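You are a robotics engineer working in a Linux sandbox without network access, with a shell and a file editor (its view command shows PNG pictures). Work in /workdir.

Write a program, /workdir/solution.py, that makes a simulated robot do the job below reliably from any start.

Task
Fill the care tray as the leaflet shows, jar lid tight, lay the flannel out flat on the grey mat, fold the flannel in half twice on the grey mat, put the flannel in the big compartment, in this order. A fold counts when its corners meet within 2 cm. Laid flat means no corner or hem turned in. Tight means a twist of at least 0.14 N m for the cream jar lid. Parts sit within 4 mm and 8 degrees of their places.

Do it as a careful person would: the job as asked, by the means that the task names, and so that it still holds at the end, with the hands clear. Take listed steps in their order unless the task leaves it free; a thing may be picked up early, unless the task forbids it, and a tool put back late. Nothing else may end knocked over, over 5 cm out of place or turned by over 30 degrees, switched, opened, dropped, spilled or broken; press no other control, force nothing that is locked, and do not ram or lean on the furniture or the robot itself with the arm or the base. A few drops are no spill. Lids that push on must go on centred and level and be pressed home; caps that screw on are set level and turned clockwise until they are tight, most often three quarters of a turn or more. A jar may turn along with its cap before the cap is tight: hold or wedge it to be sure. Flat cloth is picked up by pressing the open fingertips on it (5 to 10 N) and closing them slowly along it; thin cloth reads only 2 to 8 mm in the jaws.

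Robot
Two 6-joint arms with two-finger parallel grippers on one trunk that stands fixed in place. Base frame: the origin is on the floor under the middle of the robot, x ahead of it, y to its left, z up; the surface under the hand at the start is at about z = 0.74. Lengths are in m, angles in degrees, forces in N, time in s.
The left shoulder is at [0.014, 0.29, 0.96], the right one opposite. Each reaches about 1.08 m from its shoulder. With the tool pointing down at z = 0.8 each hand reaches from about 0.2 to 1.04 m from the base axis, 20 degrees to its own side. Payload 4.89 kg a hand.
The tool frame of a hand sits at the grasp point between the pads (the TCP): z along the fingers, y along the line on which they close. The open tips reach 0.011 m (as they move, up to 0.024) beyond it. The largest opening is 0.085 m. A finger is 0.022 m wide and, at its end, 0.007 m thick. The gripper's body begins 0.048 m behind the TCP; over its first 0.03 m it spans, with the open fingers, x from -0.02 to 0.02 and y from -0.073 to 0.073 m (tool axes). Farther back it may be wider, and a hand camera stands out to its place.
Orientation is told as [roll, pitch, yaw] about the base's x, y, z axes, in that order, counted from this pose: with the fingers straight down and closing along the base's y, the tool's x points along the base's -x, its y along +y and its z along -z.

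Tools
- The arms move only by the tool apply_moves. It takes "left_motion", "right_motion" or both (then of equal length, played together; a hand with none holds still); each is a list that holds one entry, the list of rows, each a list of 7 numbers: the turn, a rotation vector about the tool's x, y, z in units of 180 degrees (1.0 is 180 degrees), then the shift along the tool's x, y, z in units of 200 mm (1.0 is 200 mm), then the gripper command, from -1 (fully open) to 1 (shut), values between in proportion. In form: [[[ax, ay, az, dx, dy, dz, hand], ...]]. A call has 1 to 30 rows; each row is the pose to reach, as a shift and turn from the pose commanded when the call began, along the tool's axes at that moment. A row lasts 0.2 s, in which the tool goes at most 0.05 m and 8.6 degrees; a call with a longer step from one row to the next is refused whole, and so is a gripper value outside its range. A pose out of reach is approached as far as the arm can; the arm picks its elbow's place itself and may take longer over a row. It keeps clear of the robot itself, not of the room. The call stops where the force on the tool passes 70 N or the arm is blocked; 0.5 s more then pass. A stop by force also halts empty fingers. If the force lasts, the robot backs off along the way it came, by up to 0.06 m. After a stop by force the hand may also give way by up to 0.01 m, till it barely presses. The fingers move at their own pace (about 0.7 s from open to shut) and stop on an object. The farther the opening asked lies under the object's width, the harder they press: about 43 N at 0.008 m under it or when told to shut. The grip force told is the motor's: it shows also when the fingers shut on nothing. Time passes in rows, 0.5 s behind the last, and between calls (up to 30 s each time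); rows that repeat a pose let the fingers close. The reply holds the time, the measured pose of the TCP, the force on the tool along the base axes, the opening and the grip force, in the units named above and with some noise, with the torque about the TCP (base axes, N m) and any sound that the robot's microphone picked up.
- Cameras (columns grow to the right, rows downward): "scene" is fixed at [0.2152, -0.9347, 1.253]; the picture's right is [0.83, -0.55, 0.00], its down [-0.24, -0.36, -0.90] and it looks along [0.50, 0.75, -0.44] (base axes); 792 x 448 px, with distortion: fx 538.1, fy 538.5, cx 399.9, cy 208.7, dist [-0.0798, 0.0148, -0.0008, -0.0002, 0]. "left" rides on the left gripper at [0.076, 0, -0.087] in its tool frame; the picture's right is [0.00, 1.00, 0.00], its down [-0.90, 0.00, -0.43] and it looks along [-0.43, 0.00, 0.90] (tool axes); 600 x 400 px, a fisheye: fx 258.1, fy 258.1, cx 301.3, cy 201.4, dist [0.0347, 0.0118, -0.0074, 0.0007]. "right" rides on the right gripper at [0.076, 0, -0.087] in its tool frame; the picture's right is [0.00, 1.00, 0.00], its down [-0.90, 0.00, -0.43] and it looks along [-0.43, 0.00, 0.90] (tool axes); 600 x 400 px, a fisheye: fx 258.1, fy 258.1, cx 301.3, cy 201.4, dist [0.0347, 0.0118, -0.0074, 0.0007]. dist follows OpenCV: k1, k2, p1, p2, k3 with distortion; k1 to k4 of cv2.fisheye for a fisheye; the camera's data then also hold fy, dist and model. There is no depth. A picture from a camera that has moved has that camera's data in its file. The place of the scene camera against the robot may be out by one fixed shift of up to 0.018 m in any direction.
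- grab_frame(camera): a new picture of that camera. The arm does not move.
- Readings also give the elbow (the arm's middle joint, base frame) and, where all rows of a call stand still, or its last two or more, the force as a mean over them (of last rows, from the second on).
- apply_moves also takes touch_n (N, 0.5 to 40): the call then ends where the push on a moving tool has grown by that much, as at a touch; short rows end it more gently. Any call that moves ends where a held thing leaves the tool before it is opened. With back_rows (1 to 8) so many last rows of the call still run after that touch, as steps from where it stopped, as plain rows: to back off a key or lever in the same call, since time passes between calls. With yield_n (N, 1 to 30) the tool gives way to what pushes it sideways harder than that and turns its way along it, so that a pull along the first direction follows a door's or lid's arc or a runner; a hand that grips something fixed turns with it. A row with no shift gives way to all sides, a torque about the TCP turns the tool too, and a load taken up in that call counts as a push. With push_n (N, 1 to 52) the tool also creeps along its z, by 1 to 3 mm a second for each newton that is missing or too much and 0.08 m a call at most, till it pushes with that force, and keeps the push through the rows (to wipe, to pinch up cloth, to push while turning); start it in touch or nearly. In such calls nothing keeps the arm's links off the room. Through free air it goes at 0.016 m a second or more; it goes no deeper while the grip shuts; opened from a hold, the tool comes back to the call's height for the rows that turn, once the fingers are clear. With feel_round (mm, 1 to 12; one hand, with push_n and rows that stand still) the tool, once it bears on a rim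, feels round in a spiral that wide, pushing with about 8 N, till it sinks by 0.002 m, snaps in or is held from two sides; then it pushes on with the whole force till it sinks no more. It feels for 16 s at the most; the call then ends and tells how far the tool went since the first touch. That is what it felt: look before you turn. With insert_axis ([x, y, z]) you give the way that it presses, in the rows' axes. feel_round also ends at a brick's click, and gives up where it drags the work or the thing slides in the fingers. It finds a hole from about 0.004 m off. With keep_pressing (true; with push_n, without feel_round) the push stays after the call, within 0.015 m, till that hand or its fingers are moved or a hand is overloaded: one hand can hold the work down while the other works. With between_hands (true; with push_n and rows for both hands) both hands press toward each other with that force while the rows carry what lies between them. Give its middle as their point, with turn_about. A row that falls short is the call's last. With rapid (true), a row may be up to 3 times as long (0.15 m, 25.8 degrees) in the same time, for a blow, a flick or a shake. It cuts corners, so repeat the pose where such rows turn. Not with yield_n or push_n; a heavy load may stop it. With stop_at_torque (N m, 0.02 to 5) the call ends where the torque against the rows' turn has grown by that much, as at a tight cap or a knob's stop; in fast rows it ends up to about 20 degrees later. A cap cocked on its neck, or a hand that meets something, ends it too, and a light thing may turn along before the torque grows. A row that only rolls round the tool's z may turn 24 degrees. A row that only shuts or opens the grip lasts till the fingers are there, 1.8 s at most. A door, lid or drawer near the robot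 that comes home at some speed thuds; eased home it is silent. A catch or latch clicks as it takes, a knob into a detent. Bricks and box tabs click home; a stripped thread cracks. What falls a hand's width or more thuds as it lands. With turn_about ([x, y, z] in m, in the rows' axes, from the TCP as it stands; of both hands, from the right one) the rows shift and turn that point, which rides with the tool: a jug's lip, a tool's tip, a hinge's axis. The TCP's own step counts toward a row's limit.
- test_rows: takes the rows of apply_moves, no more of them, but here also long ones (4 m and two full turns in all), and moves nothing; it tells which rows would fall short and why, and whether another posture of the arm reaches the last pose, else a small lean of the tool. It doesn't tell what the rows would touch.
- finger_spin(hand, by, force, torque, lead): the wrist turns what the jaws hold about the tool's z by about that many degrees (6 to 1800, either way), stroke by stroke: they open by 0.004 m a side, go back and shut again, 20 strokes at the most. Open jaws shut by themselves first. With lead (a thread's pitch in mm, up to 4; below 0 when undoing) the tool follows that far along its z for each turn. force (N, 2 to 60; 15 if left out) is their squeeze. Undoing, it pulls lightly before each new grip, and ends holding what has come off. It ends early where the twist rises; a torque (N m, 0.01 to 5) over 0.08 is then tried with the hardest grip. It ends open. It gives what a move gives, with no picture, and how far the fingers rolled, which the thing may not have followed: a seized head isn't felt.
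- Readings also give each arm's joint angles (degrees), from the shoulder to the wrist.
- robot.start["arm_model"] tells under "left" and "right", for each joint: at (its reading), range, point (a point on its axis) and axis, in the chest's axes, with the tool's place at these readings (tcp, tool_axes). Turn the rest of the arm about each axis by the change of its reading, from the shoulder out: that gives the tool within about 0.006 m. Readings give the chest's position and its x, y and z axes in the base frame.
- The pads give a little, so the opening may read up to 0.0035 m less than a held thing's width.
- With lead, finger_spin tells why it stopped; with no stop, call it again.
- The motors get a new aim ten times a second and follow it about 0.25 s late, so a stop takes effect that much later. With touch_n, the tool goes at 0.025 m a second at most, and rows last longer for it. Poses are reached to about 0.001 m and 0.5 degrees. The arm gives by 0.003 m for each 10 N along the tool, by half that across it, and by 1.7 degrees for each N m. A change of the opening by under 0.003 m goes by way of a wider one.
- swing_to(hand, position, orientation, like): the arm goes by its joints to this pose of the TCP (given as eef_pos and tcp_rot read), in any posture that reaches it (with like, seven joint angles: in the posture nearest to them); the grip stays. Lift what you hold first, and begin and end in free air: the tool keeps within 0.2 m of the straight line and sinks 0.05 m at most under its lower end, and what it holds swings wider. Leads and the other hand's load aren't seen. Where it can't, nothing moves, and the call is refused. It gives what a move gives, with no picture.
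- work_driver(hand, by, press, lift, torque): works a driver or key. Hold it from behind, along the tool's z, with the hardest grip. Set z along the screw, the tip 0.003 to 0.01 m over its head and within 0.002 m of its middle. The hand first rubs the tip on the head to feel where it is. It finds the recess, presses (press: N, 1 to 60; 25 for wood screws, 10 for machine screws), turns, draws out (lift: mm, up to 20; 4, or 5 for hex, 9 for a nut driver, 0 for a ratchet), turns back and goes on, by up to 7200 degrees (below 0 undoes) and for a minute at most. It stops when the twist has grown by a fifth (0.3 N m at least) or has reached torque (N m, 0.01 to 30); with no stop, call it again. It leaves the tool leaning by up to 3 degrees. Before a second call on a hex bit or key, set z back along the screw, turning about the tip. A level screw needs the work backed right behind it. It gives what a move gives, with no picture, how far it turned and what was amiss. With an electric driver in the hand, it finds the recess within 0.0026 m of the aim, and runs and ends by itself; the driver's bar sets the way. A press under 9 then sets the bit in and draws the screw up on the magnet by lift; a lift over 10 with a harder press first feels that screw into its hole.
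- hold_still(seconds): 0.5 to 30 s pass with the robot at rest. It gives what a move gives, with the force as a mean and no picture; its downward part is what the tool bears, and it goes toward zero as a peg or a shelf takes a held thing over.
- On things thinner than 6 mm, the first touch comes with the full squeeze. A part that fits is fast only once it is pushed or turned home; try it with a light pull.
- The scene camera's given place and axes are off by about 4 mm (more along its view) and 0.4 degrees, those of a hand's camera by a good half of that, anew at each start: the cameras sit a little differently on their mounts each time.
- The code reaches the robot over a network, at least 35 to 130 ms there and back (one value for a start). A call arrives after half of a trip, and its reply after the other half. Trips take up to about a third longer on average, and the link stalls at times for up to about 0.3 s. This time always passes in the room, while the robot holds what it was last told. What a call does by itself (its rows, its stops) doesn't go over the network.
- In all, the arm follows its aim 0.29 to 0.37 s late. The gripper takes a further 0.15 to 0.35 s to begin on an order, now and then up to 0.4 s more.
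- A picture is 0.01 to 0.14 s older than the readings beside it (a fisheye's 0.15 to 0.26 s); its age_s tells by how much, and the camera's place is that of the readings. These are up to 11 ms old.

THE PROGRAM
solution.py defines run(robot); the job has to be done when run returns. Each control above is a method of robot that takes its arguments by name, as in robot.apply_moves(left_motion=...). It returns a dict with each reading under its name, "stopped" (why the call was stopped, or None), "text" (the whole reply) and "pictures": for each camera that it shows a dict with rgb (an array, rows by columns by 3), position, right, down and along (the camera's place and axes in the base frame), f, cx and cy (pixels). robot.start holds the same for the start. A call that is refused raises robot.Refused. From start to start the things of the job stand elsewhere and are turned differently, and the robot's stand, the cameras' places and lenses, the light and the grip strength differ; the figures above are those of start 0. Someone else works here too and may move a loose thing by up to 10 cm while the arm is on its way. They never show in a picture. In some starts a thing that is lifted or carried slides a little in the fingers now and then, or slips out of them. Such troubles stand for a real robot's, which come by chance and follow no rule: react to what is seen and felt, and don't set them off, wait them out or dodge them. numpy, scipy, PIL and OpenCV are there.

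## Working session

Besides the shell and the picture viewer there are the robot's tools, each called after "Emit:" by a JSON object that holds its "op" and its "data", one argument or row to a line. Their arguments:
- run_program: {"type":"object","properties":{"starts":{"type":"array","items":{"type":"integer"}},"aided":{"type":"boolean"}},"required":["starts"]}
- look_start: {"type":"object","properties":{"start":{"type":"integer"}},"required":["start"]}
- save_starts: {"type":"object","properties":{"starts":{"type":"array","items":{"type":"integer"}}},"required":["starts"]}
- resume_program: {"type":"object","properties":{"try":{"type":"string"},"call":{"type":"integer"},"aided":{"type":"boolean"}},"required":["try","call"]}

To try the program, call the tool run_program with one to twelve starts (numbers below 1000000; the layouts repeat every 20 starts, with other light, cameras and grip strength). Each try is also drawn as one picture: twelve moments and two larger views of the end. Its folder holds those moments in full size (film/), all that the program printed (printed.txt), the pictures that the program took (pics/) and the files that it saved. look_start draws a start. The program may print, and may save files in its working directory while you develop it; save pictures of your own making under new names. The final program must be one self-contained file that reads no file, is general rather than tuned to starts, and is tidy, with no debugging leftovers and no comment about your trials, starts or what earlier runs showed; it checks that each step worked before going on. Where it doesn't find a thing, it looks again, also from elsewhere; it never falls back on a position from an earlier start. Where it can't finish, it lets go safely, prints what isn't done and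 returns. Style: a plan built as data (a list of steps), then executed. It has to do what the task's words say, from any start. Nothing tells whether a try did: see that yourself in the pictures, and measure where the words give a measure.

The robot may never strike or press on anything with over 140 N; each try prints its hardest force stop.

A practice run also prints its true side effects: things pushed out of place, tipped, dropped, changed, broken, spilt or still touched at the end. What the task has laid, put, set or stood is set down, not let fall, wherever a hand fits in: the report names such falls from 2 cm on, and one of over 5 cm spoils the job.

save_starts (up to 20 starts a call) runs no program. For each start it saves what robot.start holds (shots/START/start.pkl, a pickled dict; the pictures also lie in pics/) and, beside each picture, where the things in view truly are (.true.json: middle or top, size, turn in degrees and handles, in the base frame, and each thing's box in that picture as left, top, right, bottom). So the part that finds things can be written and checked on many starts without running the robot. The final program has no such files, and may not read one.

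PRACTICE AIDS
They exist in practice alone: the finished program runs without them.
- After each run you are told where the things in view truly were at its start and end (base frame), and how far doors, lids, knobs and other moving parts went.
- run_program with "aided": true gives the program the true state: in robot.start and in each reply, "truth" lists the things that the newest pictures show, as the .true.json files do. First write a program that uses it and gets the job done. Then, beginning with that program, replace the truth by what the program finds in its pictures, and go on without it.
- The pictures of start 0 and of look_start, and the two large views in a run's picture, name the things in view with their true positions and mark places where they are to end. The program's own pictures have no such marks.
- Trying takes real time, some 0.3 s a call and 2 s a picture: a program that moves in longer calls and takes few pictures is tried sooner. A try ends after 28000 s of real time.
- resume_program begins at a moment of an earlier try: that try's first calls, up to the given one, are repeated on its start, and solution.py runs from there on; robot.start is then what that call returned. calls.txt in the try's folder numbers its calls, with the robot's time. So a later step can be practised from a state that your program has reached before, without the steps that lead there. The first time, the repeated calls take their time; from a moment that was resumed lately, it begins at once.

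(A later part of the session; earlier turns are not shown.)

```bash
cd /workdir; cat src/a_base.py src/b_view.py
```

```text
"""Fill the shoe care tray as its leaflet shows, then flatten, fold and stow the flannel."""
from collections import namedtuple
from dataclasses import dataclass, field

import cv2
import numpy as np
from scipy.optimize import least_squares
from scipy.spatial.transform import Rotation

TABLE = 0.74
HANDS = ("left", "right")
SIDE = {"left": 1.0, "right": -1.0}
UP = np.array([0.0, 0.0, 1.0])


class Trouble(Exception):
    """Something did not go as intended."""


class Blocked(Trouble):
    """A hand did not get to where it was sent."""


# ---------------------------------------------------------------- geometry

def unit(v):
    return np.asarray(v, float) / max(np.linalg.norm(v), 1e-9)


def across(v):
    """The plane vector v, turned left by a right angle."""
    return np.array([-v[1], v[0]])


def heading(degrees):
    return np.array([np.cos(np.radians(degrees)), np.sin(np.radians(degrees))])


def bearing(v):
    return float(np.degrees(np.arctan2(v[1], v[0])))


def wrap(degrees, period=360.0):
    return (degrees + period / 2) % period - period / 2


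def at(xy, z):
    return np.array([xy[0], xy[1], z], float)


def turned(rotvec):
    return Rotation.from_rotvec(rotvec).as_matrix()


def yawed(degrees):
    return turned(UP * np.radians(degrees))


def angle_between(a, b):
    return float(np.degrees(Rotation.from_matrix(a.T @ b).magnitude()))


class Pose(namedtuple("Pose", "p R")):
    """A place and three axes."""

    def __matmul__(self, other):
        return Pose(self.p + self.R @ other.p, self.R @ other.R)

    def inverse(self):
        return Pose(-self.R.T @ self.p, self.R.T)

    def carry(self, points):
        return np.asarray(points, float) @ self.R.T + self.p

    def shifted(self, by):
        return Pose(self.p + by, self.R)

    def nudged(self, six):
        """Shifted by six[:3] and turned by six[3:], both in its own axes."""
        return self @ Pose(np.asarray(six[:3], float), turned(six[3:]))

    def toward(self, other, share):
        """Part of the way to the other pose; the yaw never passes 180 degrees, where the wrist ends."""
        spin = other.yaw - self.yaw
        tilt = Rotation.from_matrix(self.R.T @ yawed(-spin) @ other.R).as_rotvec()
        return Pose(self.p + share * (other.p - self.p), yawed(share * spin) @ self.R @ turned(share * tilt))

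    def turn_to(self, other):
        """How many degrees of turning that way takes."""
        return 4 * max(angle_between(self.toward(other, k / 4).R, self.toward(other, (k + 1) / 4).R) for k in range(4))

    @property
    def xy(self):
        return self.p[:2]

    @property
    def yaw(self):
        """The turn about the vertical, read off the y axis so that it also suits a tool."""
        return wrap(bearing(self.R[:2, 1]) - 90)


# ---------------------------------------------------------------- the arms

DOWN = np.diag([-1.0, 1.0, -1.0])
OPEN, SHUT = 0.085, 0.0
TIP = 0.023                 # from the grasp point to the tips of nearly shut fingers
ARM_FOLDED, ARM_STRETCHED = 0.165, 0.810
WRIST_LINK, WRIST_OFFSET, WRIST_HEIGHT = 0.1, 0.134, 0.242


def upright(xy, z, yaw=0.0):
    """The tool pose with the fingers straight down."""
    return Pose(at(xy, z), yawed(yaw) @ DOWN)


class Arms:
    """Moves the hands through poses given in the base frame and keeps the newest readings."""

    def __init__(self, robot):
        self.robot = robot
        self.readings = dict(robot.start)
        self.opening = {hand: OPEN for hand in HANDS}
        chest = np.array(robot.start["chest position"])
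        self.shoulder = {hand: chest + robot.start["arm_model"][hand]["point"][0] for hand in HANDS}

    def call(self, control, **arguments):
        try:
            reply = getattr(self.robot, control)(**arguments)
        except self.robot.Refused as refusal:
            raise Blocked(f"{control} was refused: {refusal}") from refusal
        self.readings.update(reply)
        return reply

    def pose(self, hand):
        turn = Rotation.from_euler("xyz", self.readings[hand + "_tcp_rot"], degrees=True)
        return Pose(np.array(self.readings[hand + "_eef_pos"], float), turn.as_matrix() @ DOWN)

    def width(self, hand):
        return self.readings[hand + "_width"]

    def force(self, hand):
        return np.array(self.readings[hand + "_force"], float)

    def stretch(self, hand, pose):
        """The distance from shoulder to wrist for a pose with the fingers more or less down."""
        wrist = pose.p - WRIST_HEIGHT * pose.R[:, 2] - self.shoulder[hand]
        out = np.sqrt(max(wrist[:2] @ wrist[:2] - WRIST_OFFSET ** 2, 0.0))
        lean = pose.R[:2, 2] @ unit(wrist[:2])
        return np.hypot(out - WRIST_LINK * np.sqrt(1 - lean ** 2), wrist[2] - WRIST_LINK * lean)

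    def reaches(self, hand, pose):
        return ARM_FOLDED <= self.stretch(hand, pose) <= ARM_STRETCHED

    def leaning(self, hand, pose):
        """The pose, with the fingers leant outward or inward as far as it takes to reach it."""
        axis = at(across(unit(pose.xy - self.shoulder[hand][:2])), 0) * np.sign(0.5 - self.stretch(hand, pose))
        for degrees in range(0, 46):
            leant = Pose(pose.p, turned(axis * np.radians(degrees)) @ pose.R)
            if self.reaches(hand, leant):
                break
        return leant

    def rows(self, hand, origin, poses):
        """(pose, opening) pairs as the rows of a call that begins at origin."""
        rows = []
        for pose, opening in poses:
            step = origin.inverse() @ pose
            turn = Rotation.from_matrix(step.R).as_rotvec() / np.pi
            rows.append([*map(float, turn), *map(float, step.p / 0.2), float(1 - 2 * opening / OPEN)])
        return {hand + "_motion": [rows]}

    def track(self, paths, step):
        """Paths of equal length, cut into rows. An entry is a pose or a new opening."""
        now = {hand: (self.pose(hand), self.opening[hand]) for hand in paths}
        track = {hand: [] for hand in paths}
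        for entries in zip(*paths.values()):
            goal = {hand: (entry, now[hand][1]) if isinstance(entry, Pose) else (now[hand][0], entry)
                    for hand, entry in zip(paths, entries)}
            count = 1 + int(max(max(np.linalg.norm(goal[hand][0].p - now[hand][0].p) / step,
                                    now[hand][0].turn_to(goal[hand][0]) / 8.0) for hand in paths))
            for hand in paths:
                track[hand] += [(now[hand][0].toward(goal[hand][0], (k + 1) / count), goal[hand][1])
                                for k in range(count)]
            now = goal
        return track

    def move(self, step=0.045, **paths):
        """Free motion of one hand or both; raises Blocked unless they arrive."""
        track = self.track(paths, step)
        for first in range(0, len(next(iter(track.values()))), 30):
            part = {hand: poses[first:first + 30] for hand, poses in track.items()}
            reply = self.play(part)
            for hand, poses in part.items():
                now, goal = self.pose(hand), poses[-1][0]
                if reply["stopped"] or np.linalg.norm(now.p - goal.p) > 0.012 or angle_between(now.R, goal.R) > 4:
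                    raise Blocked(reply["stopped"] or f"the {hand} hand fell short")

    def play(self, track, **options):
        for hand, poses in track.items():
            options.update(self.rows(hand, self.pose(hand), poses))
            self.opening[hand] = poses[-1][1]
        return self.call("apply_moves", **options)

    def go(self, hand, *path, step=0.045):
        self.move(step, **{hand: path})

    def settle(self, hand, pose):
        """Goes to a pose and takes out what error is left."""
        for _ in range(3):
            self.go(hand, pose)
            now = self.pose(hand)
            if np.linalg.norm(now.p - pose.p) < 0.0005 and angle_between(now.R, pose.R) < 0.4:
                break

    def feel(self, hand, *path, step=0.004, **options):
        """One call that may end at a touch; tells why it stopped, if it did."""
        track = self.track({hand: path}, step)
        return self.play({hand: track[hand][:30]}, **options)["stopped"]

    def passable(self, hand, *path):
        """Whether the arm can follow the path without meeting a limit or the robot itself."""
        poses = self.track({hand: path}, 0.15)[hand]
        poses = poses[::-1][::1 + len(poses) // 30][::-1]
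        return "short" not in self.call("test_rows", **self.rows(hand, self.pose(hand), poses))["text"]


# ---------------------------------------------------------------- pictures

TABLE_COLOUR = np.array([112.0, 138.0, 116.0], np.float32)


def balanced(rgb):
    """A picture's colours as they would be in plain light, judged by the green table top."""
    rgb = rgb.astype(np.float32)
    r, g, b = np.moveaxis(rgb, -1, 0)
    green = (g > 1.1 * r) & (g > 1.04 * b) & (g > 60)
    return rgb * (TABLE_COLOUR / np.median(rgb[green], axis=0)) if green.sum() > 500 else rgb


class View:
    """A picture of a hand's fisheye camera, with the place from which it was taken."""

    def __init__(self, picture, tool, opening, mount_error=np.zeros(6)):
        self.rgb = balanced(picture["rgb"])
        self.lens = picture["f"], picture["fy"], picture["cx"], picture["cy"], np.array(picture["dist"])
        axes = Rotation.from_matrix(np.column_stack([picture[k] for k in ("right", "down", "along")]))
        self.told = Pose(np.array(picture["position"], float), axes.as_matrix())
        self.camera = self.told.nudged(mount_error)
        self.tool, self.opening = tool, opening

    def project(self, points, camera=None):
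        fx, fy, cx, cy, k = self.lens
        x, y, z = np.moveaxis((camera or self.camera).inverse().carry(points), -1, 0)
        radius = np.hypot(x, y) + 1e-12
        angle = np.arctan2(radius, z)
        scale = angle * np.polyval([*k[::-1], 1.0], angle ** 2) / radius
        return np.stack([cx + fx * x * scale, cy + fy * y * scale], -1)

    def shows(self, points):
        """Which points lie inside the picture and are not hidden by the gripper."""
        u, v = np.moveaxis(self.project(points), -1, 0)
        height, width = self.rgb.shape[:2]
        seen = (u > 2) & (u < width - 3) & (v > 2) & (v < height - 3)
        seen &= np.hypot(u - width / 2, v - height / 2) < 0.49 * width
        eye = self.tool.inverse().carry(self.camera.p)
        ray = self.tool.inverse().carry(points) - eye
        for x in (0.014, 0.007, 0.0, -0.007, -0.014):
            share = (x - eye[0]) / np.minimum(ray[..., 0], -1e-6)
            y, z = np.abs(eye[1] + share * ray[..., 1]), eye[2] + share * ray[..., 2]
            tips = 0.028 - 0.012 * (self.opening / OPEN) ** 2
            finger = (y > self.opening / 2 - 0.003) & (y < self.opening / 2 + 0.014 + 1.2 * (tips - z)) & (z < tips)
            seen &= ~((share < 1) & (finger | (z < -0.028)))
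        return seen

    def sample(self, pixels):
        pixels = pixels.astype(np.float32)
        return cv2.remap(self.rgb, pixels[..., 0], pixels[..., 1], cv2.INTER_LINEAR, borderMode=cv2.BORDER_REPLICATE)


class Chart:
    """A level plane as one or more views show it; rows run along x and columns along y."""

    def __init__(self, views, low, high, z, cell):
        self.low, self.cell = np.array(low, float), cell
        x, y = (np.arange(a, b, cell) for a, b in zip(low, high))
        points = np.stack(np.broadcast_arrays(x[:, None], y[None, :], z), -1)
        self.xy = points[..., :2]
        self.rgb = np.zeros(points.shape, np.float32)
        nearest = np.full(points.shape[:2], np.inf)
        for view in views:
            distance = np.where(view.shows(points), np.linalg.norm(self.xy - view.camera.xy, axis=-1), np.inf)
            better = distance < nearest
            self.rgb[better] = view.sample(view.project(points))[better]
            nearest = np.minimum(nearest, distance)
        self.seen = np.isfinite(nearest)

    def place(self, contour):
        """OpenCV's (column, row) points as (x, y)."""
        return self.low + np.asarray(contour, float).reshape(-1, 2)[:, ::-1] * self.cell


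def shades(rgb):
    """Brightness against the table's, and the logarithms of red and of blue against green."""
    r, g, b = np.moveaxis(rgb + 6.0, -1, 0)
    return (r + g + b) / (TABLE_COLOUR.sum() + 18), np.log(r / g), np.log(b / g)


def is_table(rgb):
    light, red, blue = shades(rgb)
    return (red < -0.13) & (blue < -0.07) & (light > 0.4)


def stencil(boxes, yaw, cell, discs):
    """A turned correlation kernel; a box is (x, y, half x, half y, weight), and later ones cover earlier ones."""
    radius = int(max(np.hypot(abs(x) + a, abs(y) + b) for x, y, a, b, _ in boxes) / cell) + 1
    grid = np.moveaxis(np.mgrid[-radius:radius + 1, -radius:radius + 1], 0, -1) * cell @ yawed(yaw)[:2, :2]
    kernel = np.zeros(grid.shape[:2], np.float32)
    for x, y, a, b, weight in boxes:
        kernel[np.linalg.norm((grid - (x, y)) / (a, b), 2 if discs else np.inf, axis=-1) <= 1] = weight
    return kernel / kernel.clip(0).sum()


def best_match(chart, layers, yaws, discs=False):
    """Where and how turned the (mask, boxes) layers fit best: score, place, yaw."""
    best = (-np.inf, None, None)
    for yaw in yaws:
        score = sum(cv2.filter2D((mask * chart.seen).astype(np.float32), -1, stencil(boxes, yaw, chart.cell, discs),
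                                 borderType=cv2.BORDER_CONSTANT) for mask, boxes in layers)
        peak = np.unravel_index(score.argmax(), score.shape)
        if score[peak] > best[0]:
            best = (float(score[peak]), chart.xy[peak], yaw)
    return best


# ---------------------------------------------------------------- fitting outlines to edges

Outline = namedtuple("Outline", "points normals")


def circle(centre, radius, z, count=40):
    normals = np.array([at(heading(360 * k / count), 0) for k in range(count)])
    return Outline(at(centre, z) + radius * normals, normals)


def rectangle(centre, size, z, spacing=0.004, corner=0.003):
    points, normals = [], []
    for normal in np.array([[1.0, 0], [0, 1], [-1, 0], [0, -1]]):
        depth, half = np.abs(normal) @ size / 2, np.abs(across(normal)) @ size / 2 - corner
        for along in np.linspace(-half, half, int(2 * half / spacing) + 2):
            points.append(at(centre + depth * normal + along * across(normal), z))
            normals.append(at(normal, 0))
    return Outline(np.array(points), np.array(normals))


def joined(*outlines):
    return Outline(*(np.concatenate(arrays) for arrays in zip(*outlines)))


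def find_edges(view, pose, outline, span, contrast):
    """Searches across each point of the outline: which points have an edge, its pixel and its direction."""
    points, normals = pose.carry(outline.points), outline.normals @ pose.R.T
    middle = view.project(points)
    outward = (view.project(points + 0.001 * normals) - middle) / 0.001
    along = view.project(points + 0.001 * np.cross(pose.R[:, 2], normals)) - middle
    direction = along[:, ::-1] * (1, -1) / np.linalg.norm(along, axis=1, keepdims=True)
    scale = (outward * direction).sum(1, keepdims=True)
    direction, scale = direction * np.sign(scale), np.abs(scale)
    reach = max(span * np.median(scale), 2.0)
    steps = np.arange(-reach - 2, reach + 2.01, 0.5)
    profile = view.sample(middle[:, None] + steps[None, :, None] * direction[:, None])
    profile = cv2.GaussianBlur(profile, (5, 1), 1.2)
    strength = contrast(profile[:, 4:], profile[:, :-4])
    peak = (strength * (1 - 0.3 * (steps[2:-2] / reach) ** 2))[:, 1:-1].argmax(1) + 1
    a, b, c = (strength[np.arange(len(peak)), peak + k] for k in (-1, 0, 1))
    offset = steps[2:-2][peak] + 0.25 * np.clip((a - c) / np.minimum(a - 2 * b + c, -1e-6), -2, 2)
    shown = view.shows(points + span * normals) & view.shows(points - span * normals)
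    found = shown & (b > 4) & (b >= a) & (b >= c)
    return shown, found, middle + offset[:, None] * direction, direction


def leaves_background(outside, inside):
    def unlike(colours):
        return 60 * np.tanh(np.linalg.norm(colours - outside[:, -1:], axis=-1) / 60)

    return unlike(inside) - unlike(outside)


def brighter_outside(outside, inside):
    return (outside - inside).mean(-1)


def greener_outside(outside, inside):
    return (outside - inside) @ np.array([-1.0, 1.5, -0.5], np.float32)


Fit = namedtuple("Fit", "pose support mount_error")


def fit_outline(views, pose, outline, contrast, slack, spans, calibrate=False):
    """Moves the outline onto the edges in the views.

    slack holds how far each of the six shifts and turns is expected to go, 0 for not at all. With
    calibrate, the camera's error on its mount is solved for as well. support is the share of the
    outline's visible points that end on an edge.
    """
    slack = np.concatenate([slack, np.repeat([0.004, 0.008], 3) * calibrate])
    free = slack > 0
    state = np.zeros(12)

    def misfit(values, edges):
        state[free] = values * slack[free]
        points = pose.nudged(state[:6]).carry(outline.points)
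        gaps = [((view.project(points[found], view.told.nudged(state[6:]) if calibrate else None)
                  - pixels[found]) * directions[found]).sum(1)
                for view, (_, found, pixels, directions) in zip(views, edges)]
        return np.concatenate([*gaps, 0.3 * values])

    values = np.zeros(free.sum())
    for span in spans:
        edges = [find_edges(view, pose.nudged(state[:6]), outline, span, contrast) for view in views]
        values = least_squares(misfit, values, args=(edges,), loss="cauchy", f_scale=max(0.5, 200 * span)).x
        gaps = misfit(values, edges)[:-len(values)]
        if calibrate:
            for view in views:
                view.camera = view.told.nudged(state[6:])
    shown = sum(edge[0].sum() for edge in edges)
    return Fit(pose.nudged(state[:6]), (np.abs(gaps) < 1.2).sum() / max(shown, 20), state[6:])
```

```bash
cd /workdir; cat src/c_job.py src/d_tray.py
```

```text
# ---------------------------------------------------------------- the job's state

MAT_SIZE, MAT_TOP = np.array([0.33, 0.35]), TABLE + 0.002
TRAY_SIZE = np.array([0.192, 0.336])
CAMERA_OUT, CAMERA_BACK = 0.076, 0.087


@dataclass
class Job:
    """The arms, and what has been learnt about the bench so far."""
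    arms: Arms
    mount_error: dict = field(default_factory=lambda: {hand: np.zeros(6) for hand in HANDS})
    mat: Pose = None
    tray: Pose = None
    survey: list = field(default_factory=list)
    places: dict = field(default_factory=dict)
    seated: list = field(default_factory=list)
    cloth: object = None

    def view(self, hand):
        picture = self.arms.call("grab_frame", camera=hand)["pictures"][hand]
        return View(picture, self.arms.pose(hand), self.arms.opening[hand], self.mount_error[hand])

    def viewpoint(self, hand, xy, height, yaw=0.0):
        """A tool pose whose camera is that high over the table and has the place in its clear field."""
        xy = xy + heading(yaw) * (CAMERA_OUT - 0.13 * height)
        return self.arms.leaning(hand, upright(xy, TABLE + height - CAMERA_BACK, yaw))

    def look(self, hand, xy, height, yaw=0.0):
        now = self.arms.pose(hand)
        lifted = self.arms.leaning(hand, Pose(at(now.xy, max(now.p[2], 0.87)), now.R))
        self.arms.go(hand, lifted, self.viewpoint(hand, xy, height, yaw), OPEN)
        return self.view(hand)

    def room_beside_tray(self, xy):
        local = (xy - self.tray.xy) @ yawed(self.tray.yaw)[:2, :2]
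        return np.linalg.norm(np.maximum(np.abs(local) - TRAY_SIZE / 2, 0), axis=-1)

    def rest_pose(self, hand):
        y = 0.1 if self.mat is None else self.mat.p[1]
        return upright((0.48, y + SIDE[hand] * 0.48), 1.02)

    def park(self, *hands):
        """Lifts the hands and takes them to their own sides, out of each other's way."""
        paths = {}
        for hand in hands:
            now = self.arms.pose(hand)
            lifted = self.arms.leaning(hand, upright(now.xy, max(now.p[2], 0.93), now.yaw))
            paths[hand] = [lifted, self.rest_pose(hand)]
        if any(np.linalg.norm(self.arms.pose(hand).p - path[-1].p) > 0.03 for hand, path in paths.items()):
            self.arms.move(**paths)


# ---------------------------------------------------------------- the mat

def spot_mat(views):
    chart = Chart(views, (0.3, -0.35), (1.1, 0.55), MAT_TOP, 0.005)
    light, red, blue = shades(chart.rgb)
    grey = (np.abs(red + 0.04) < 0.07) & (np.abs(blue + 0.05) < 0.08) & (light > 0.5) & (light < 1.15)
    a, b = MAT_SIZE / 2
    layers = [(grey, [(0, 0, a + 0.03, b + 0.03, -1.0), (0, 0, a, b, 1.0)]),
              (-1.0 * is_table(chart.rgb), [(0, 0, a, b, 1.0)])]
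    score, xy, yaw = best_match(chart, layers, range(-15, 16, 3))
    return Pose(at(xy, MAT_TOP), yawed(yaw)) if score > 0.3 else None


def find_mat(job):
    """Finds the mat with the left camera, and with it that camera's error on its mount."""
    job.park("right")
    views = []
    for xy in ((0.68, 0.12), (0.75, 0.0), (0.6, 0.25)):
        views.append(job.look("left", np.array(xy), 0.42))
        mat = spot_mat(views)
        if mat is not None:
            break
    else:
        raise Trouble("the grey mat is not to be seen")
    job.mat = mat
    job.park("right")
    for offset, height, yaw in (((0, 0.06), 0.32, 70), ((-0.06, 0.03), 0.27, 0), ((0, -0.03), 0.32, -70)):
        views.append(job.look("left", mat.xy + offset, height, yaw))
    fit = fit_outline(views, mat, rectangle(np.zeros(2), MAT_SIZE, 0, 0.008), greener_outside,
                      (0.02, 0.02, 0, 0, 0, 0.05), (0.015, 0.008, 0.004, 0.003), calibrate=True)
    if fit.support < 0.35:
        raise Trouble("the edges of the grey mat are unclear")
    job.mat, job.mount_error["left"] = fit.pose, fit.mount_error


# ---------------------------------------------------------------- the tray and its parts

INSERT_TOP, POCKET_FLOOR, RIM, COMPARTMENT_FLOOR = 0.029, 0.020, 0.032, 0.006
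INSERT, INSERT_SIZE = np.array([0.0, 0.092, 0.0]), np.array([0.18, 0.138])
COMPARTMENT, COMPARTMENT_SIZE = np.array([0.0, -0.072, 0.0]), np.array([0.18, 0.18])
PLAY = 0.003                # by so much a pocket is wider than its part
LEAFLET_REACH = 0.24        # so far to the right of the mat's middle the leaflet behind it may show
BENCH_WIDTH = 0.655         # from the middle of the mat to the board of other work on the right


def between(values, low, high):
    return (values > low) & (values < high)


def black(light, red, blue):
    return (between(red, -0.08, 0.1) & between(blue, -0.17, 0.03)) * np.interp(light, (0.65, 0.8, 1.3, 1.6), (1, 0.7, 0.6, 0))


def brown(light, red, blue):
    return between(blue, -0.7, -0.03) * np.interp(red, (0.04, 0.1, 0.22, 0.32), (0, 0.5, 0.6, 1))


def ochre(light, red, blue):
    return (blue < -0.47) & between(red, -0.12, 0.29) & (light > 0.7)


def beech(light, red, blue):
    return between(blue, -0.48, -0.23) & between(red, -0.04, 0.27) & (light > 1.05)


def white(light, red, blue):
    return (between(red, -0.1, 0.09) & between(blue, -0.35, 0.04)) * np.interp(light, (1.1, 1.5), (0, 1))


def azure(light, red, blue):
    return (blue > 0.05) & (red < -0.13)


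@dataclass(frozen=True)
class Part:
    """A thing for the tray. Its pose is that of the middle of its underside."""
    name: str
    size: tuple
    band: tuple             # from what height to what height it shows that size
    height: float
    symmetry: int           # the turn after which it looks the same; 0 if it is round
    colour: object
    pocket: tuple           # in the tray's frame
    grip_height: float      # where the fingertips go

    def outline(self, z, grown=0.0, centre=(0.0, 0.0)):
        if not self.symmetry:
            return circle(centre, (self.size[0] + grown) / 2, z)
        return rectangle(np.array(centre), np.add(self.size, grown), z, 0.003, 0.004)

    def distance(self, pose, xy):
        """How far places are from its footprint."""
        local = (xy - pose.xy) @ yawed(pose.yaw)[:2, :2]
        if not self.symmetry:
            return np.linalg.norm(local, axis=-1) - self.size[0] / 2
        return np.linalg.norm(np.maximum(np.abs(local) - np.array(self.size) / 2, 0), axis=-1)


BLACK_TIN = Part("black polish tin", (0.054, 0.054), (0.014, 0.0225), 0.023, 0, black, (-0.0561, 0.0598), 0.012)
BROWN_TIN = Part("brown polish tin", (0.054, 0.054), (0.014, 0.0225), 0.023, 0, brown, (0.0561, 0.0598), 0.012)
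SUEDE = Part("suede block", (0.021, 0.05), (0.001, 0.0255), 0.026, 180, ochre, (0.0, 0.0598), 0.012)
BRUSH = Part("horsehair brush", (0.1, 0.034), (0.018, 0.03), 0.032, 180, beech, (-0.0299, 0.1298), 0.014)
JAR = Part("shoe cream jar", (0.044, 0.044), (0.006, 0.034), 0.044, 90, white, (0.0591, 0.1282), 0.015)
LID = Part("cream jar lid", (0.041, 0.041), (0.0, 0.0135), 0.014, 0, azure, JAR.pocket, 0.003)
PARTS = (BLACK_TIN, BROWN_TIN, SUEDE, BRUSH, JAR, LID)
LID_BITE = 0.010            # so far the tight lid reaches down over the neck


def pockets(parts):
    return joined(*(part.outline(INSERT_TOP, PLAY, part.pocket) for part in parts))


def tray_edges(job):
    """The edges of the tray that are darker on their inner side, or would be if it were inside out."""
    border = rectangle(INSERT[:2], INSERT_SIZE, INSERT_TOP + 0.001, 0.008)
    empty = [part for part in PARTS if part is not LID and part not in job.seated]
    return joined(Outline(border.points, -border.normals), *([pockets(empty)] if empty else []))


def spot_tray(job, views):
    chart = Chart(views, job.mat.xy + (-0.5, -BENCH_WIDTH), job.mat.xy + (0.5, 0.2), TABLE + RIM, 0.004)
    light, red, blue = shades(chart.rgb)
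    beige = between(red, -0.06, 0.14) & between(blue, -0.36, -0.12) & (light > 0.9)
    wood = between(red, 0.1, 0.5) & (light < 1.15)
    insert, compartment = (*INSERT[:2], *INSERT_SIZE / 2), (*COMPARTMENT[:2], *COMPARTMENT_SIZE / 2)
    layers = [(beige, [(*compartment, -1.0), (*insert, 1.0)]),
              (wood, [(*insert, -1.0), (*compartment, 1.0)]),
              (-1.0 * is_table(chart.rgb), [(0, 0, *TRAY_SIZE / 2, 1.0)])]
    _, _, yaw = best_match(chart, layers, range(0, 360, 12))
    score, xy, yaw = best_match(chart, layers, np.arange(yaw - 10, yaw + 11, 2))
    return Pose(at(xy, TABLE), yawed(yaw)) if score > 0.8 else None


def tray_overlap(job, tray):
    """How far the tray reaches over the right edge of the mat."""
    corners = tray.carry([(x * TRAY_SIZE[0] / 2, y * TRAY_SIZE[1] / 2, 0) for x in (-1, 1) for y in (-1, 1)])
    return corners[:, 1].max() - (job.mat.p[1] - MAT_SIZE[1] / 2)


def fit_tray(job, views, pose, spans, calibrate=False):
    pose = Pose(at(pose.xy, np.interp(tray_overlap(job, pose), (0, 0.1), (TABLE, MAT_TOP))), pose.R)
    return fit_outline(views, pose, tray_edges(job), brighter_outside, (0.01, 0.01, 0, 0, 0, 0.05), spans, calibrate)


def survey(job, attempt=0):
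    """Pictures of the right side of the bench; further attempts look from other sides."""
    job.park("left")
    yaw, shift = ((0, 0.0), (60, 0.06), (-60, -0.06))[attempt % 3]
    offsets = np.array([(-0.06, -0.2), (-0.22, -0.42), (-0.02, -0.45), (0.17, -0.4)]) + (0, shift)
    job.survey = [job.look("right", job.mat.xy + offset, 0.4, yaw) for offset in offsets]
    return job.survey


def find_tray(job):
    """Finds the tray with the right camera; the first time also that camera's error on its mount."""
    calibrate = job.tray is None
    for attempt in range(3):
        rough = spot_tray(job, survey(job, attempt))
        if rough is None:
            continue
        middle = rough.carry(INSERT)[:2]
        looks = ((0.0, 0.3, -80), (0.05, 0.21, 0), (0.05, 0.21, 80)) if calibrate else ((0.0, 0.24, 0),)
        views = [job.look("right", middle - back * heading(yaw), height, yaw) for back, height, yaw in looks]
        fit = fit_tray(job, views, rough, (0.012, 0.006, 0.003, 0.002), calibrate)
        log('TRAY', fit.pose.p, fit.pose.yaw, fit.support, fit.mount_error)
        if fit.support > 0.55:
            job.tray = fit.pose
            if calibrate:
                job.mount_error["right"] = fit.mount_error
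            return
    raise Trouble("the care tray is not to be seen")


def find_tray_again(job):
    """Looks at the tray where it last was, and over the whole bench if it is not there."""
    view = job.look("right", job.tray.carry(INSERT / 2)[:2], 0.3)
    rough = spot_tray(job, [view])
    fit = rough and fit_tray(job, [view], rough, (0.012, 0.006, 0.003, 0.002))
    log('AGAIN', *([fit.pose.p, fit.pose.yaw, fit.support] if fit else []))
    if fit and fit.support > 0.55:
        job.tray = fit.pose
    else:
        find_tray(job)


def follow_tray(job, view):
    """Brings the tray's pose up to date from a close view."""
    fit = fit_tray(job, [view], job.tray, (0.003, 0.002))
    change = job.tray.inverse() @ fit.pose
    log('FOLLOW', change.carry(INSERT) - INSERT, change.yaw, fit.support)
    if fit.support < 0.45:
        raise Trouble("the care tray is no longer where it was")
    if np.linalg.norm(change.carry(INSERT) - INSERT) > 0.0015 or abs(change.yaw) > 1:
        job.tray = fit.pose


def seat_of(job, part):
    """The pose that a part has in its pocket."""
    return job.tray @ Pose(at(part.pocket, POCKET_FLOOR), np.eye(3))


def ground(job, xy):
    """The height of whatever a part at this place stands on."""
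    for part in job.seated:
        if part.distance(seat_of(job, part), xy) < 0:
            return job.tray.p[2] + POCKET_FLOOR + part.height
    if job.room_beside_tray(xy) == 0:
        on_insert = job.tray.inverse().carry(at(xy, 0))[1] > 0.02
        return job.tray.p[2] + ((INSERT_TOP + POCKET_FLOOR) / 2 if on_insert else COMPARTMENT_FLOOR)
    return MAT_TOP if (np.abs(xy - job.mat.xy) < MAT_SIZE / 2).all() else TABLE


# ---------------------------------------------------------------- finding the parts

def spot_part(job, part, views, low, high, z, in_tray):
    """The best match of a part's colour and shape in a region, over all views that show it: score and pose."""
    charts = [Chart([view], low, high, z + part.band[1], 0.002) for view in views]
    chart = Chart(views, low, high, z + part.band[1], 0.002)
    colour = np.max([part.colour(*shades(each.rgb)) * each.seen * 1.0 for each in charts], 0)
    table = np.max([is_table(each.rgb) * each.seen * 1.0 for each in charts], 0)
    for other in job.seated if part is not LID else ():
        colour[other.distance(seat_of(job, other), chart.xy) < 0.008] = 0
    if not in_tray:
        colour[job.room_beside_tray(chart.xy) == 0] = 0
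    colour[(chart.xy[..., 0] > job.mat.p[0] + MAT_SIZE[0] / 2) & (chart.xy[..., 1] > job.mat.p[1] - LEAFLET_REACH)] = 0
    a, b = np.array(part.size) / 2
    ring, gap, body = ((0, 0, a + more, b + more) for more in (0.02, 0.008, 0.0))
    layers = [(colour, [(*ring, -0.6), (*gap, 0.0), (*body, 1.0)]),
              (0.4 * table, [(*ring, 1.0), (*gap, 0.0), (*body, -1.5)])]
    score, xy, yaw = best_match(chart, layers, range(0, part.symmetry or 1, 6), not part.symmetry)
    return score, Pose(at(xy, ground(job, xy)), yawed(yaw))


def silhouette(part, pose, view):
    """The part's outline as a camera sees it: its top, but its foot where a side faces the camera."""
    top = part.outline(part.band[1])
    facing = ((pose.inverse().carry(view.camera.p) - top.points) * top.normals).sum(1) > 0
    return Outline(top.points - np.outer(facing, UP) * np.ptp(part.band), top.normals)


def fit_part(part, view, pose, slack, spans):
    for span in spans:
        fit = fit_outline([view], pose, silhouette(part, pose, view), leaves_background, slack, [span])
        pose = fit.pose
    return fit


def spot_on_bench(job, part, views, in_tray=False):
    return spot_part(job, part, views, job.mat.xy + (-0.48, -BENCH_WIDTH), job.mat.xy + (0.5, 0.15), TABLE, in_tray)


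def note_places(job):
    """Notes where the newest survey shows the parts that are still to be put in."""
    for part in PARTS:
        score, pose = spot_on_bench(job, part, job.survey)
        job.places[part] = pose if score > 0.8 and part not in job.seated else None


def search(job, part):
    """Looks over the bench, from more and more sides, until the part shows."""
    views = []
    for attempt in range(3):
        views += survey(job, attempt)
        note_places(job)
        for in_tray in (False, True)[:attempt + 1]:
            score, pose = spot_on_bench(job, part, views, in_tray)
            log('SEARCH', part.name, attempt, in_tray, score, pose.p)
            if score > (0.6 if attempt else 0.8):
                return pose
    raise Trouble(f"the {part.name} is not to be seen")


# ---------------------------------------------------------------- moving the parts

HOVER = 0.04                # from the fingertips to the top of a part while it is looked at
SPARE = 0.014               # by so much the jaws are wider than a part on the way down


def tip_length(opening):
    return TIP - 0.056 + np.sqrt(0.057 ** 2 - (opening / 2 - 0.006) ** 2)


def jaw_width(part, pose, tool):
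    """The part's width along the line on which the fingers close."""
    return part.size[int(abs(pose.R[:, 1] @ tool.R[:, 1]) > 0.7)]


def clearance(job, part, tool, width):
    """How much room the fingers have beside the tray and the other parts."""
    fingers = tool.carry([(x, side * (width + SPARE) / 2 + side * y, 0.015)
                          for x in (-0.011, 0, 0.011) for y in (0.0, 0.01) for side in (-1, 1)])[:, :2]
    others = {**job.places, **{other: seat_of(job, other) for other in job.seated}}
    gaps = [other.distance(pose, fingers).min() for other, pose in others.items()
            if pose is not None and other is not part and (other, part) != (JAR, LID)]
    if job.room_beside_tray(tool.xy) > 0:
        gaps += [job.room_beside_tray(fingers).min(), fingers[:, 1].min() - job.mat.p[1] + BENCH_WIDTH + 0.005]
    return min(gaps + [0.02])


def rate(job, part, pose, tool, yaw):
    """The lower, the better a tool pose suits for holding the part there."""
    if not job.arms.reaches("right", tool.shifted(0.09 * UP)) or abs(tool.yaw) > 135:
        return np.inf
    room = clearance(job, part, tool, jaw_width(part, pose, tool))
    return angle_between(tool.R, upright(tool.xy, 0, tool.yaw).R) / 8 + abs(tool.yaw - yaw) / 90 - room / 0.004 + 10 * (room < 0.002)


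def choose_grip(job, part, pose, yaw):
    """The tool pose for taking a part: clear of its neighbours, and pitched only as far as the reach asks for."""
    turns = range(0, 360, 15 if not part.symmetry else 180 if max(part.size) > OPEN else 90)
    grips = []
    for turn in turns:
        for pitch in np.radians(np.arange(-36, 37, 3)):
            axes = yawed(turn + (pose.yaw if part.symmetry else 0)) @ turned((0, pitch, 0)) @ DOWN
            tips = pose.p + UP * (part.grip_height + 0.008 * abs(np.sin(pitch)))
            grips.append(Pose(tips - tip_length(jaw_width(part, pose, Pose(tips, axes))) * axes[:, 2], axes))
    grip = min(grips, key=lambda tool: rate(job, part, pose, tool, yaw))
    if rate(job, part, pose, grip, yaw) == np.inf:
        raise Trouble(f"the {part.name} is out of reach")
    return grip


def travel(job, goal, z, *more, step=0.045):
    """Takes the right hand to a pose by way of a level path at least that high."""
    arms = job.arms
    now = arms.pose("right")
    z = max(z, min(now.p[2], goal.p[2]))
    over = [arms.leaning("right", Pose(at(pose.xy, max(z, pose.p[2])), pose.R)) for pose in (now, goal)]
    arms.go("right", *over, goal, *more, step=step)


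def sight(job, part):
    """Hovers over the part until it shows where it was thought to be; gives its pose and the grip for it."""
    arms = job.arms
    pose = job.places.get(part)
    for _ in range(6):
        pose = pose or search(job, part)
        grip = choose_grip(job, part, pose, arms.pose("right").yaw / 2)
        travel(job, grip.shifted(UP * (part.height - part.grip_height + HOVER)), 0.86, OPEN)
        view = job.view("right")
        by_tray = job.room_beside_tray(pose.xy) < 0.01
        score, rough = spot_part(job, part, [view], pose.xy - 0.13, pose.xy + 0.13, pose.p[2], by_tray)
        fit = fit_part(part, view, rough, (0.01, 0.01, 0, 0, 0, 0.2 * bool(part.symmetry)), (0.006, 0.003, 0.002))
        log('SIGHT', part.name, score, fit.support, fit.pose.p, fit.pose.yaw, err(job, part, fit.pose))
        if score < 0.45 or fit.support < 0.3:
            pose = None
            continue
        moved, pose = np.linalg.norm(fit.pose.p - pose.p), fit.pose
        job.places[part] = pose
        if moved < 0.012:
            return pose, choose_grip(job, part, pose, grip.yaw)
    raise Trouble(f"the {part.name} does not show clearly")


def check_hold(job, part, held):
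    width = jaw_width(part, held, Pose(np.zeros(3), np.eye(3)))
    if abs(job.arms.width("right") - width + 0.0015) > 0.0035:
        raise Trouble(f"the {part.name} is not in the fingers")


def take(job, part, pose, grip):
    """Picks the part up; gives its pose in the tool's frame."""
    arms = job.arms
    above = grip.shifted(UP * (part.height - part.grip_height + 0.012))
    arms.go("right", jaw_width(part, pose, grip) + SPARE, above, above, step=0.02)
    if arms.feel("right", grip, touch_n=6) and arms.pose("right").p[2] > grip.p[2] + 0.004:
        raise Trouble(f"the fingers met something on their way down to the {part.name}")
    arms.go("right", SHUT)
    held = Pose((arms.pose("right").inverse() @ pose).p * (1, 0, 1), grip.R.T @ pose.R)
    check_hold(job, part, held)
    return held


def choose_release(job, part, held, seat):
    """The tool pose that brings the held part to its seat, in the best of the turns that look the same."""
    tools = [seat @ Pose(np.zeros(3), yawed(turn)) @ held.inverse() for turn in range(0, 360, part.symmetry or 15)]
    yaw = job.arms.pose("right").yaw
    return min(tools, key=lambda tool: rate(job, part, tool @ held, tool, yaw))


def shows_in_hand(job, part, held, view):
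    """Whether the part's colour shows where it should be between the fingers."""
    points = (job.arms.pose("right") @ held).carry(part.outline(part.height, -0.012).points)
    share = np.mean(part.colour(*shades(view.sample(view.project(points)[None]))) > 0)
    log('HELD', part.name, share, err(job, part, job.arms.pose("right") @ held))
    return share > 0.6


def carry_over(job, part, held, height):
    """Brings the held part over its pocket; gives the tool pose that has it that high above the pocket's floor."""
    tallest = max([job.tray.p[2] + POCKET_FLOOR + other.height for other in job.seated] + [TABLE + JAR.height])
    seat = seat_of(job, part).shifted(height * UP)
    hover = choose_release(job, part, held, seat).shifted(UP * max(0.016, tallest + 0.008 - seat.p[2]))
    travel(job, hover, hover.p[2] + 0.004, step=0.03)
    check_hold(job, part, held)
    view = job.view("right")
    if not shows_in_hand(job, part, held, view) and part is LID:
        raise Trouble(f"the {part.name} has slid in the fingers")
    follow_tray(job, view)
    return choose_release(job, part, held, seat_of(job, part).shifted(height * UP))


def release(job):
    arms = job.arms
    arms.go("right", min(arms.width("right") + 0.009, OPEN))
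    arms.go("right", arms.pose("right").shifted(0.035 * UP), step=0.015)


def put_in(job, part, held):
    """Lowers the held part into its pocket, feeling for it if it lands on the rim."""
    arms = job.arms
    seated = carry_over(job, part, held, 0.0)
    arms.settle("right", seated.shifted(UP * (INSERT_TOP - POCKET_FLOOR + 0.005)))
    check_hold(job, part, held)
    arms.feel("right", seated.shifted(-0.002 * UP), step=0.002, touch_n=4)
    check_hold(job, part, held)
    log('PUT', part.name, arms.pose("right").p[2] - seated.p[2])
    if arms.pose("right").p[2] > seated.p[2] + 0.005:
        down = -arms.pose("right").R[2]
        arms.play({"right": [(arms.pose("right"), SHUT)] * 3}, push_n=8, feel_round=5, insert_axis=[*map(float, down)])
    release(job)


def feel_top(job, part, height):
    """By how much whatever is in the part's pocket stands higher than that, as the fingertips feel it."""
    arms, seat = job.arms, seat_of(job, part)
    yaw = arms.pose("right").yaw
    yaw += wrap(seat.yaw - yaw, 90) * bool(part.symmetry)
    opening = jaw_width(part, seat, upright(seat.xy, 0, yaw)) - 0.014
    axes = arms.leaning("right", upright(seat.xy, seat.p[2] + height + 0.06, yaw)).R
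    lowest = 0.011 * abs(axes[2, 0]) + opening / 2 * abs(axes[2, 1])
    touch = Pose(seat.p + UP * (height + lowest) - tip_length(opening) * axes[:, 2], axes)
    travel(job, touch.shifted(0.022 * UP), 0, opening, touch.shifted(0.012 * UP), step=0.02)
    touched = arms.feel("right", touch.shifted(-0.005 * UP), step=0.0015, touch_n=3)
    excess = arms.pose("right").p[2] - touch.p[2] if touched else -np.inf
    arms.go("right", touch.shifted(0.035 * UP), step=0.015)
    log('TOP', part.name, excess, err(job, part, seat))
    return excess


def set_aside(job, part):
    """After a mishap: sets the part down where it came from if it is still held, and lifts the hand."""
    arms = job.arms
    now, source = arms.pose("right"), job.places.get(part)
    job.places[part] = None
    if arms.opening["right"] == SHUT and source is not None and np.linalg.norm(now.xy - source.xy) > 0.03:
        if arms.width("right") > 0.01:
            above = Pose(at(source.xy, min(now.p[2], source.p[2] + 0.055)), now.R)
            travel(job, arms.leaning("right", above), now.p[2])
            arms.feel("right", arms.pose("right").shifted(-0.06 * UP), touch_n=4)
        job.places[part] = Pose(at(arms.pose("right").xy, ground(job, arms.pose("right").xy)), source.R)
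    release(job)
    find_tray_again(job)


def seat_part(job, part):
    """Puts a part in its pocket, and feels that it has gone down to the floor."""
    for _ in range(8):
        try:
            pose, grip = sight(job, part)
            if np.linalg.norm(pose.xy - seat_of(job, part).xy) > 0.004 or feel_top(job, part, part.height) > 0.0025:
                put_in(job, part, take(job, part, pose, grip))
            job.places[part] = seat_of(job, part)
            if -0.004 < feel_top(job, part, part.height) <= 0.0025:
                job.places[part] = None
                job.seated.append(part)
                return
        except Trouble as trouble:
            log('TROUBLE', trouble)
            set_aside(job, part)
    raise Trouble(f"the {part.name} does not sit in its pocket")


def spin_lid(job, degrees, **options):
    reply = job.arms.call("finger_spin", hand="right", by=degrees, force=20, lead=2.5 * np.sign(degrees), **options)
    job.arms.opening["right"] = min(job.arms.width("right"), OPEN)
    return reply["stopped"]


def put_on_lid(job):
    """Sets the lid on the neck and screws it on; tells whether it came to a stop."""
    arms = job.arms
    held = take(job, LID, *sight(job, LID))
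    on_neck = carry_over(job, LID, held, JAR.height - 0.004)
    arms.settle("right", on_neck.shifted(0.009 * UP))
    check_hold(job, LID, held)
    if not arms.feel("right", on_neck.shifted(-0.008 * UP), step=0.0015, touch_n=3):
        raise Trouble("the lid did not meet the jar")
    check_hold(job, LID, held)
    log('LID', arms.pose("right").p[2] - on_neck.p[2])
    level = upright(seat_of(job, LID).xy, (on_neck @ held).p[2] + LID.grip_height + tip_length(LID.size[0]), on_neck.yaw)
    arms.go("right", LID.size[0] + 0.01, arms.leaning("right", level), step=0.005)
    for _ in range(3):
        stop = spin_lid(job, 720, torque=0.22)
        if stop:
            return "torque" in stop
    return False


def screw_lid(job):
    """Screws the lid tight; one that stops before it is down is undone and set on anew."""
    arms = job.arms
    for _ in range(8):
        try:
            stopped = put_on_lid(job)
            grip = arms.pose("right")
            release(job)
            find_tray_again(job)
            excess = feel_top(job, LID, JAR.height + LID.height - LID_BITE)
            if stopped and abs(excess) <= 0.0025:
                job.seated.append(LID)
                return
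            if excess > -0.004:
                travel(job, grip.shifted(0.03 * UP), 0, LID.size[0] + SPARE, grip, step=0.01)
                spin_lid(job, -720)
                arms.go("right", SHUT, arms.pose("right").shifted(0.02 * UP), step=0.005)
            raise Trouble("the lid did not go on")
        except Trouble as trouble:
            log('TROUBLE', trouble)
            set_aside(job, LID)
    raise Trouble("the jar's lid is not tight")


# ---------------------------------------------------------------- sliding the tray

def slide_tray(job, goal):
    """Slides the tray to a place by the wall of the big compartment that faces most along the way."""
    arms, tray = job.arms, job.tray
    way = at(goal - tray.xy, 0)
    half = TRAY_SIZE / 2 - 0.003
    walls = [((0.0, -half[1], 0.0), 0), ((half[0], -0.01, 0.0), 90), ((-half[0], -0.01, 0.0), 90)]
    place, turn = max(walls, key=lambda wall: abs(heading(tray.yaw + wall[1] + 90) @ unit(way[:2])) + wall[0][0] * tray.R[1, 0])
    grip = upright(tray.carry(place), tray.p[2] + RIM - 0.016 + TIP, wrap(tray.yaw + turn, 180))
    grip = arms.leaning("right", grip)
    job.park("left")
    travel(job, grip.shifted(0.028 * UP), 0.87, 0.026)
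    if not arms.feel("right", grip, touch_n=6):
        arms.go("right", SHUT)
        if arms.width("right") > 0.002:
            arms.go("right", grip.shifted(way), step=0.008)
    arms.go("right", 0.02)
    arms.go("right", arms.pose("right").shifted(0.05 * UP), step=0.015)
    job.tray = tray.shifted(at(arms.pose("right").xy - grip.xy, 0))
    find_tray_again(job)


def clear_mat(job):
    """Slides the tray off the mat, if it stands on it."""
    for _ in range(3):
        if tray_overlap(job, job.tray) < 0.005:
            return
        slide_tray(job, job.tray.xy - (0, tray_overlap(job, job.tray) + 0.015))
    raise Trouble("the care tray still stands on the grey mat")
```

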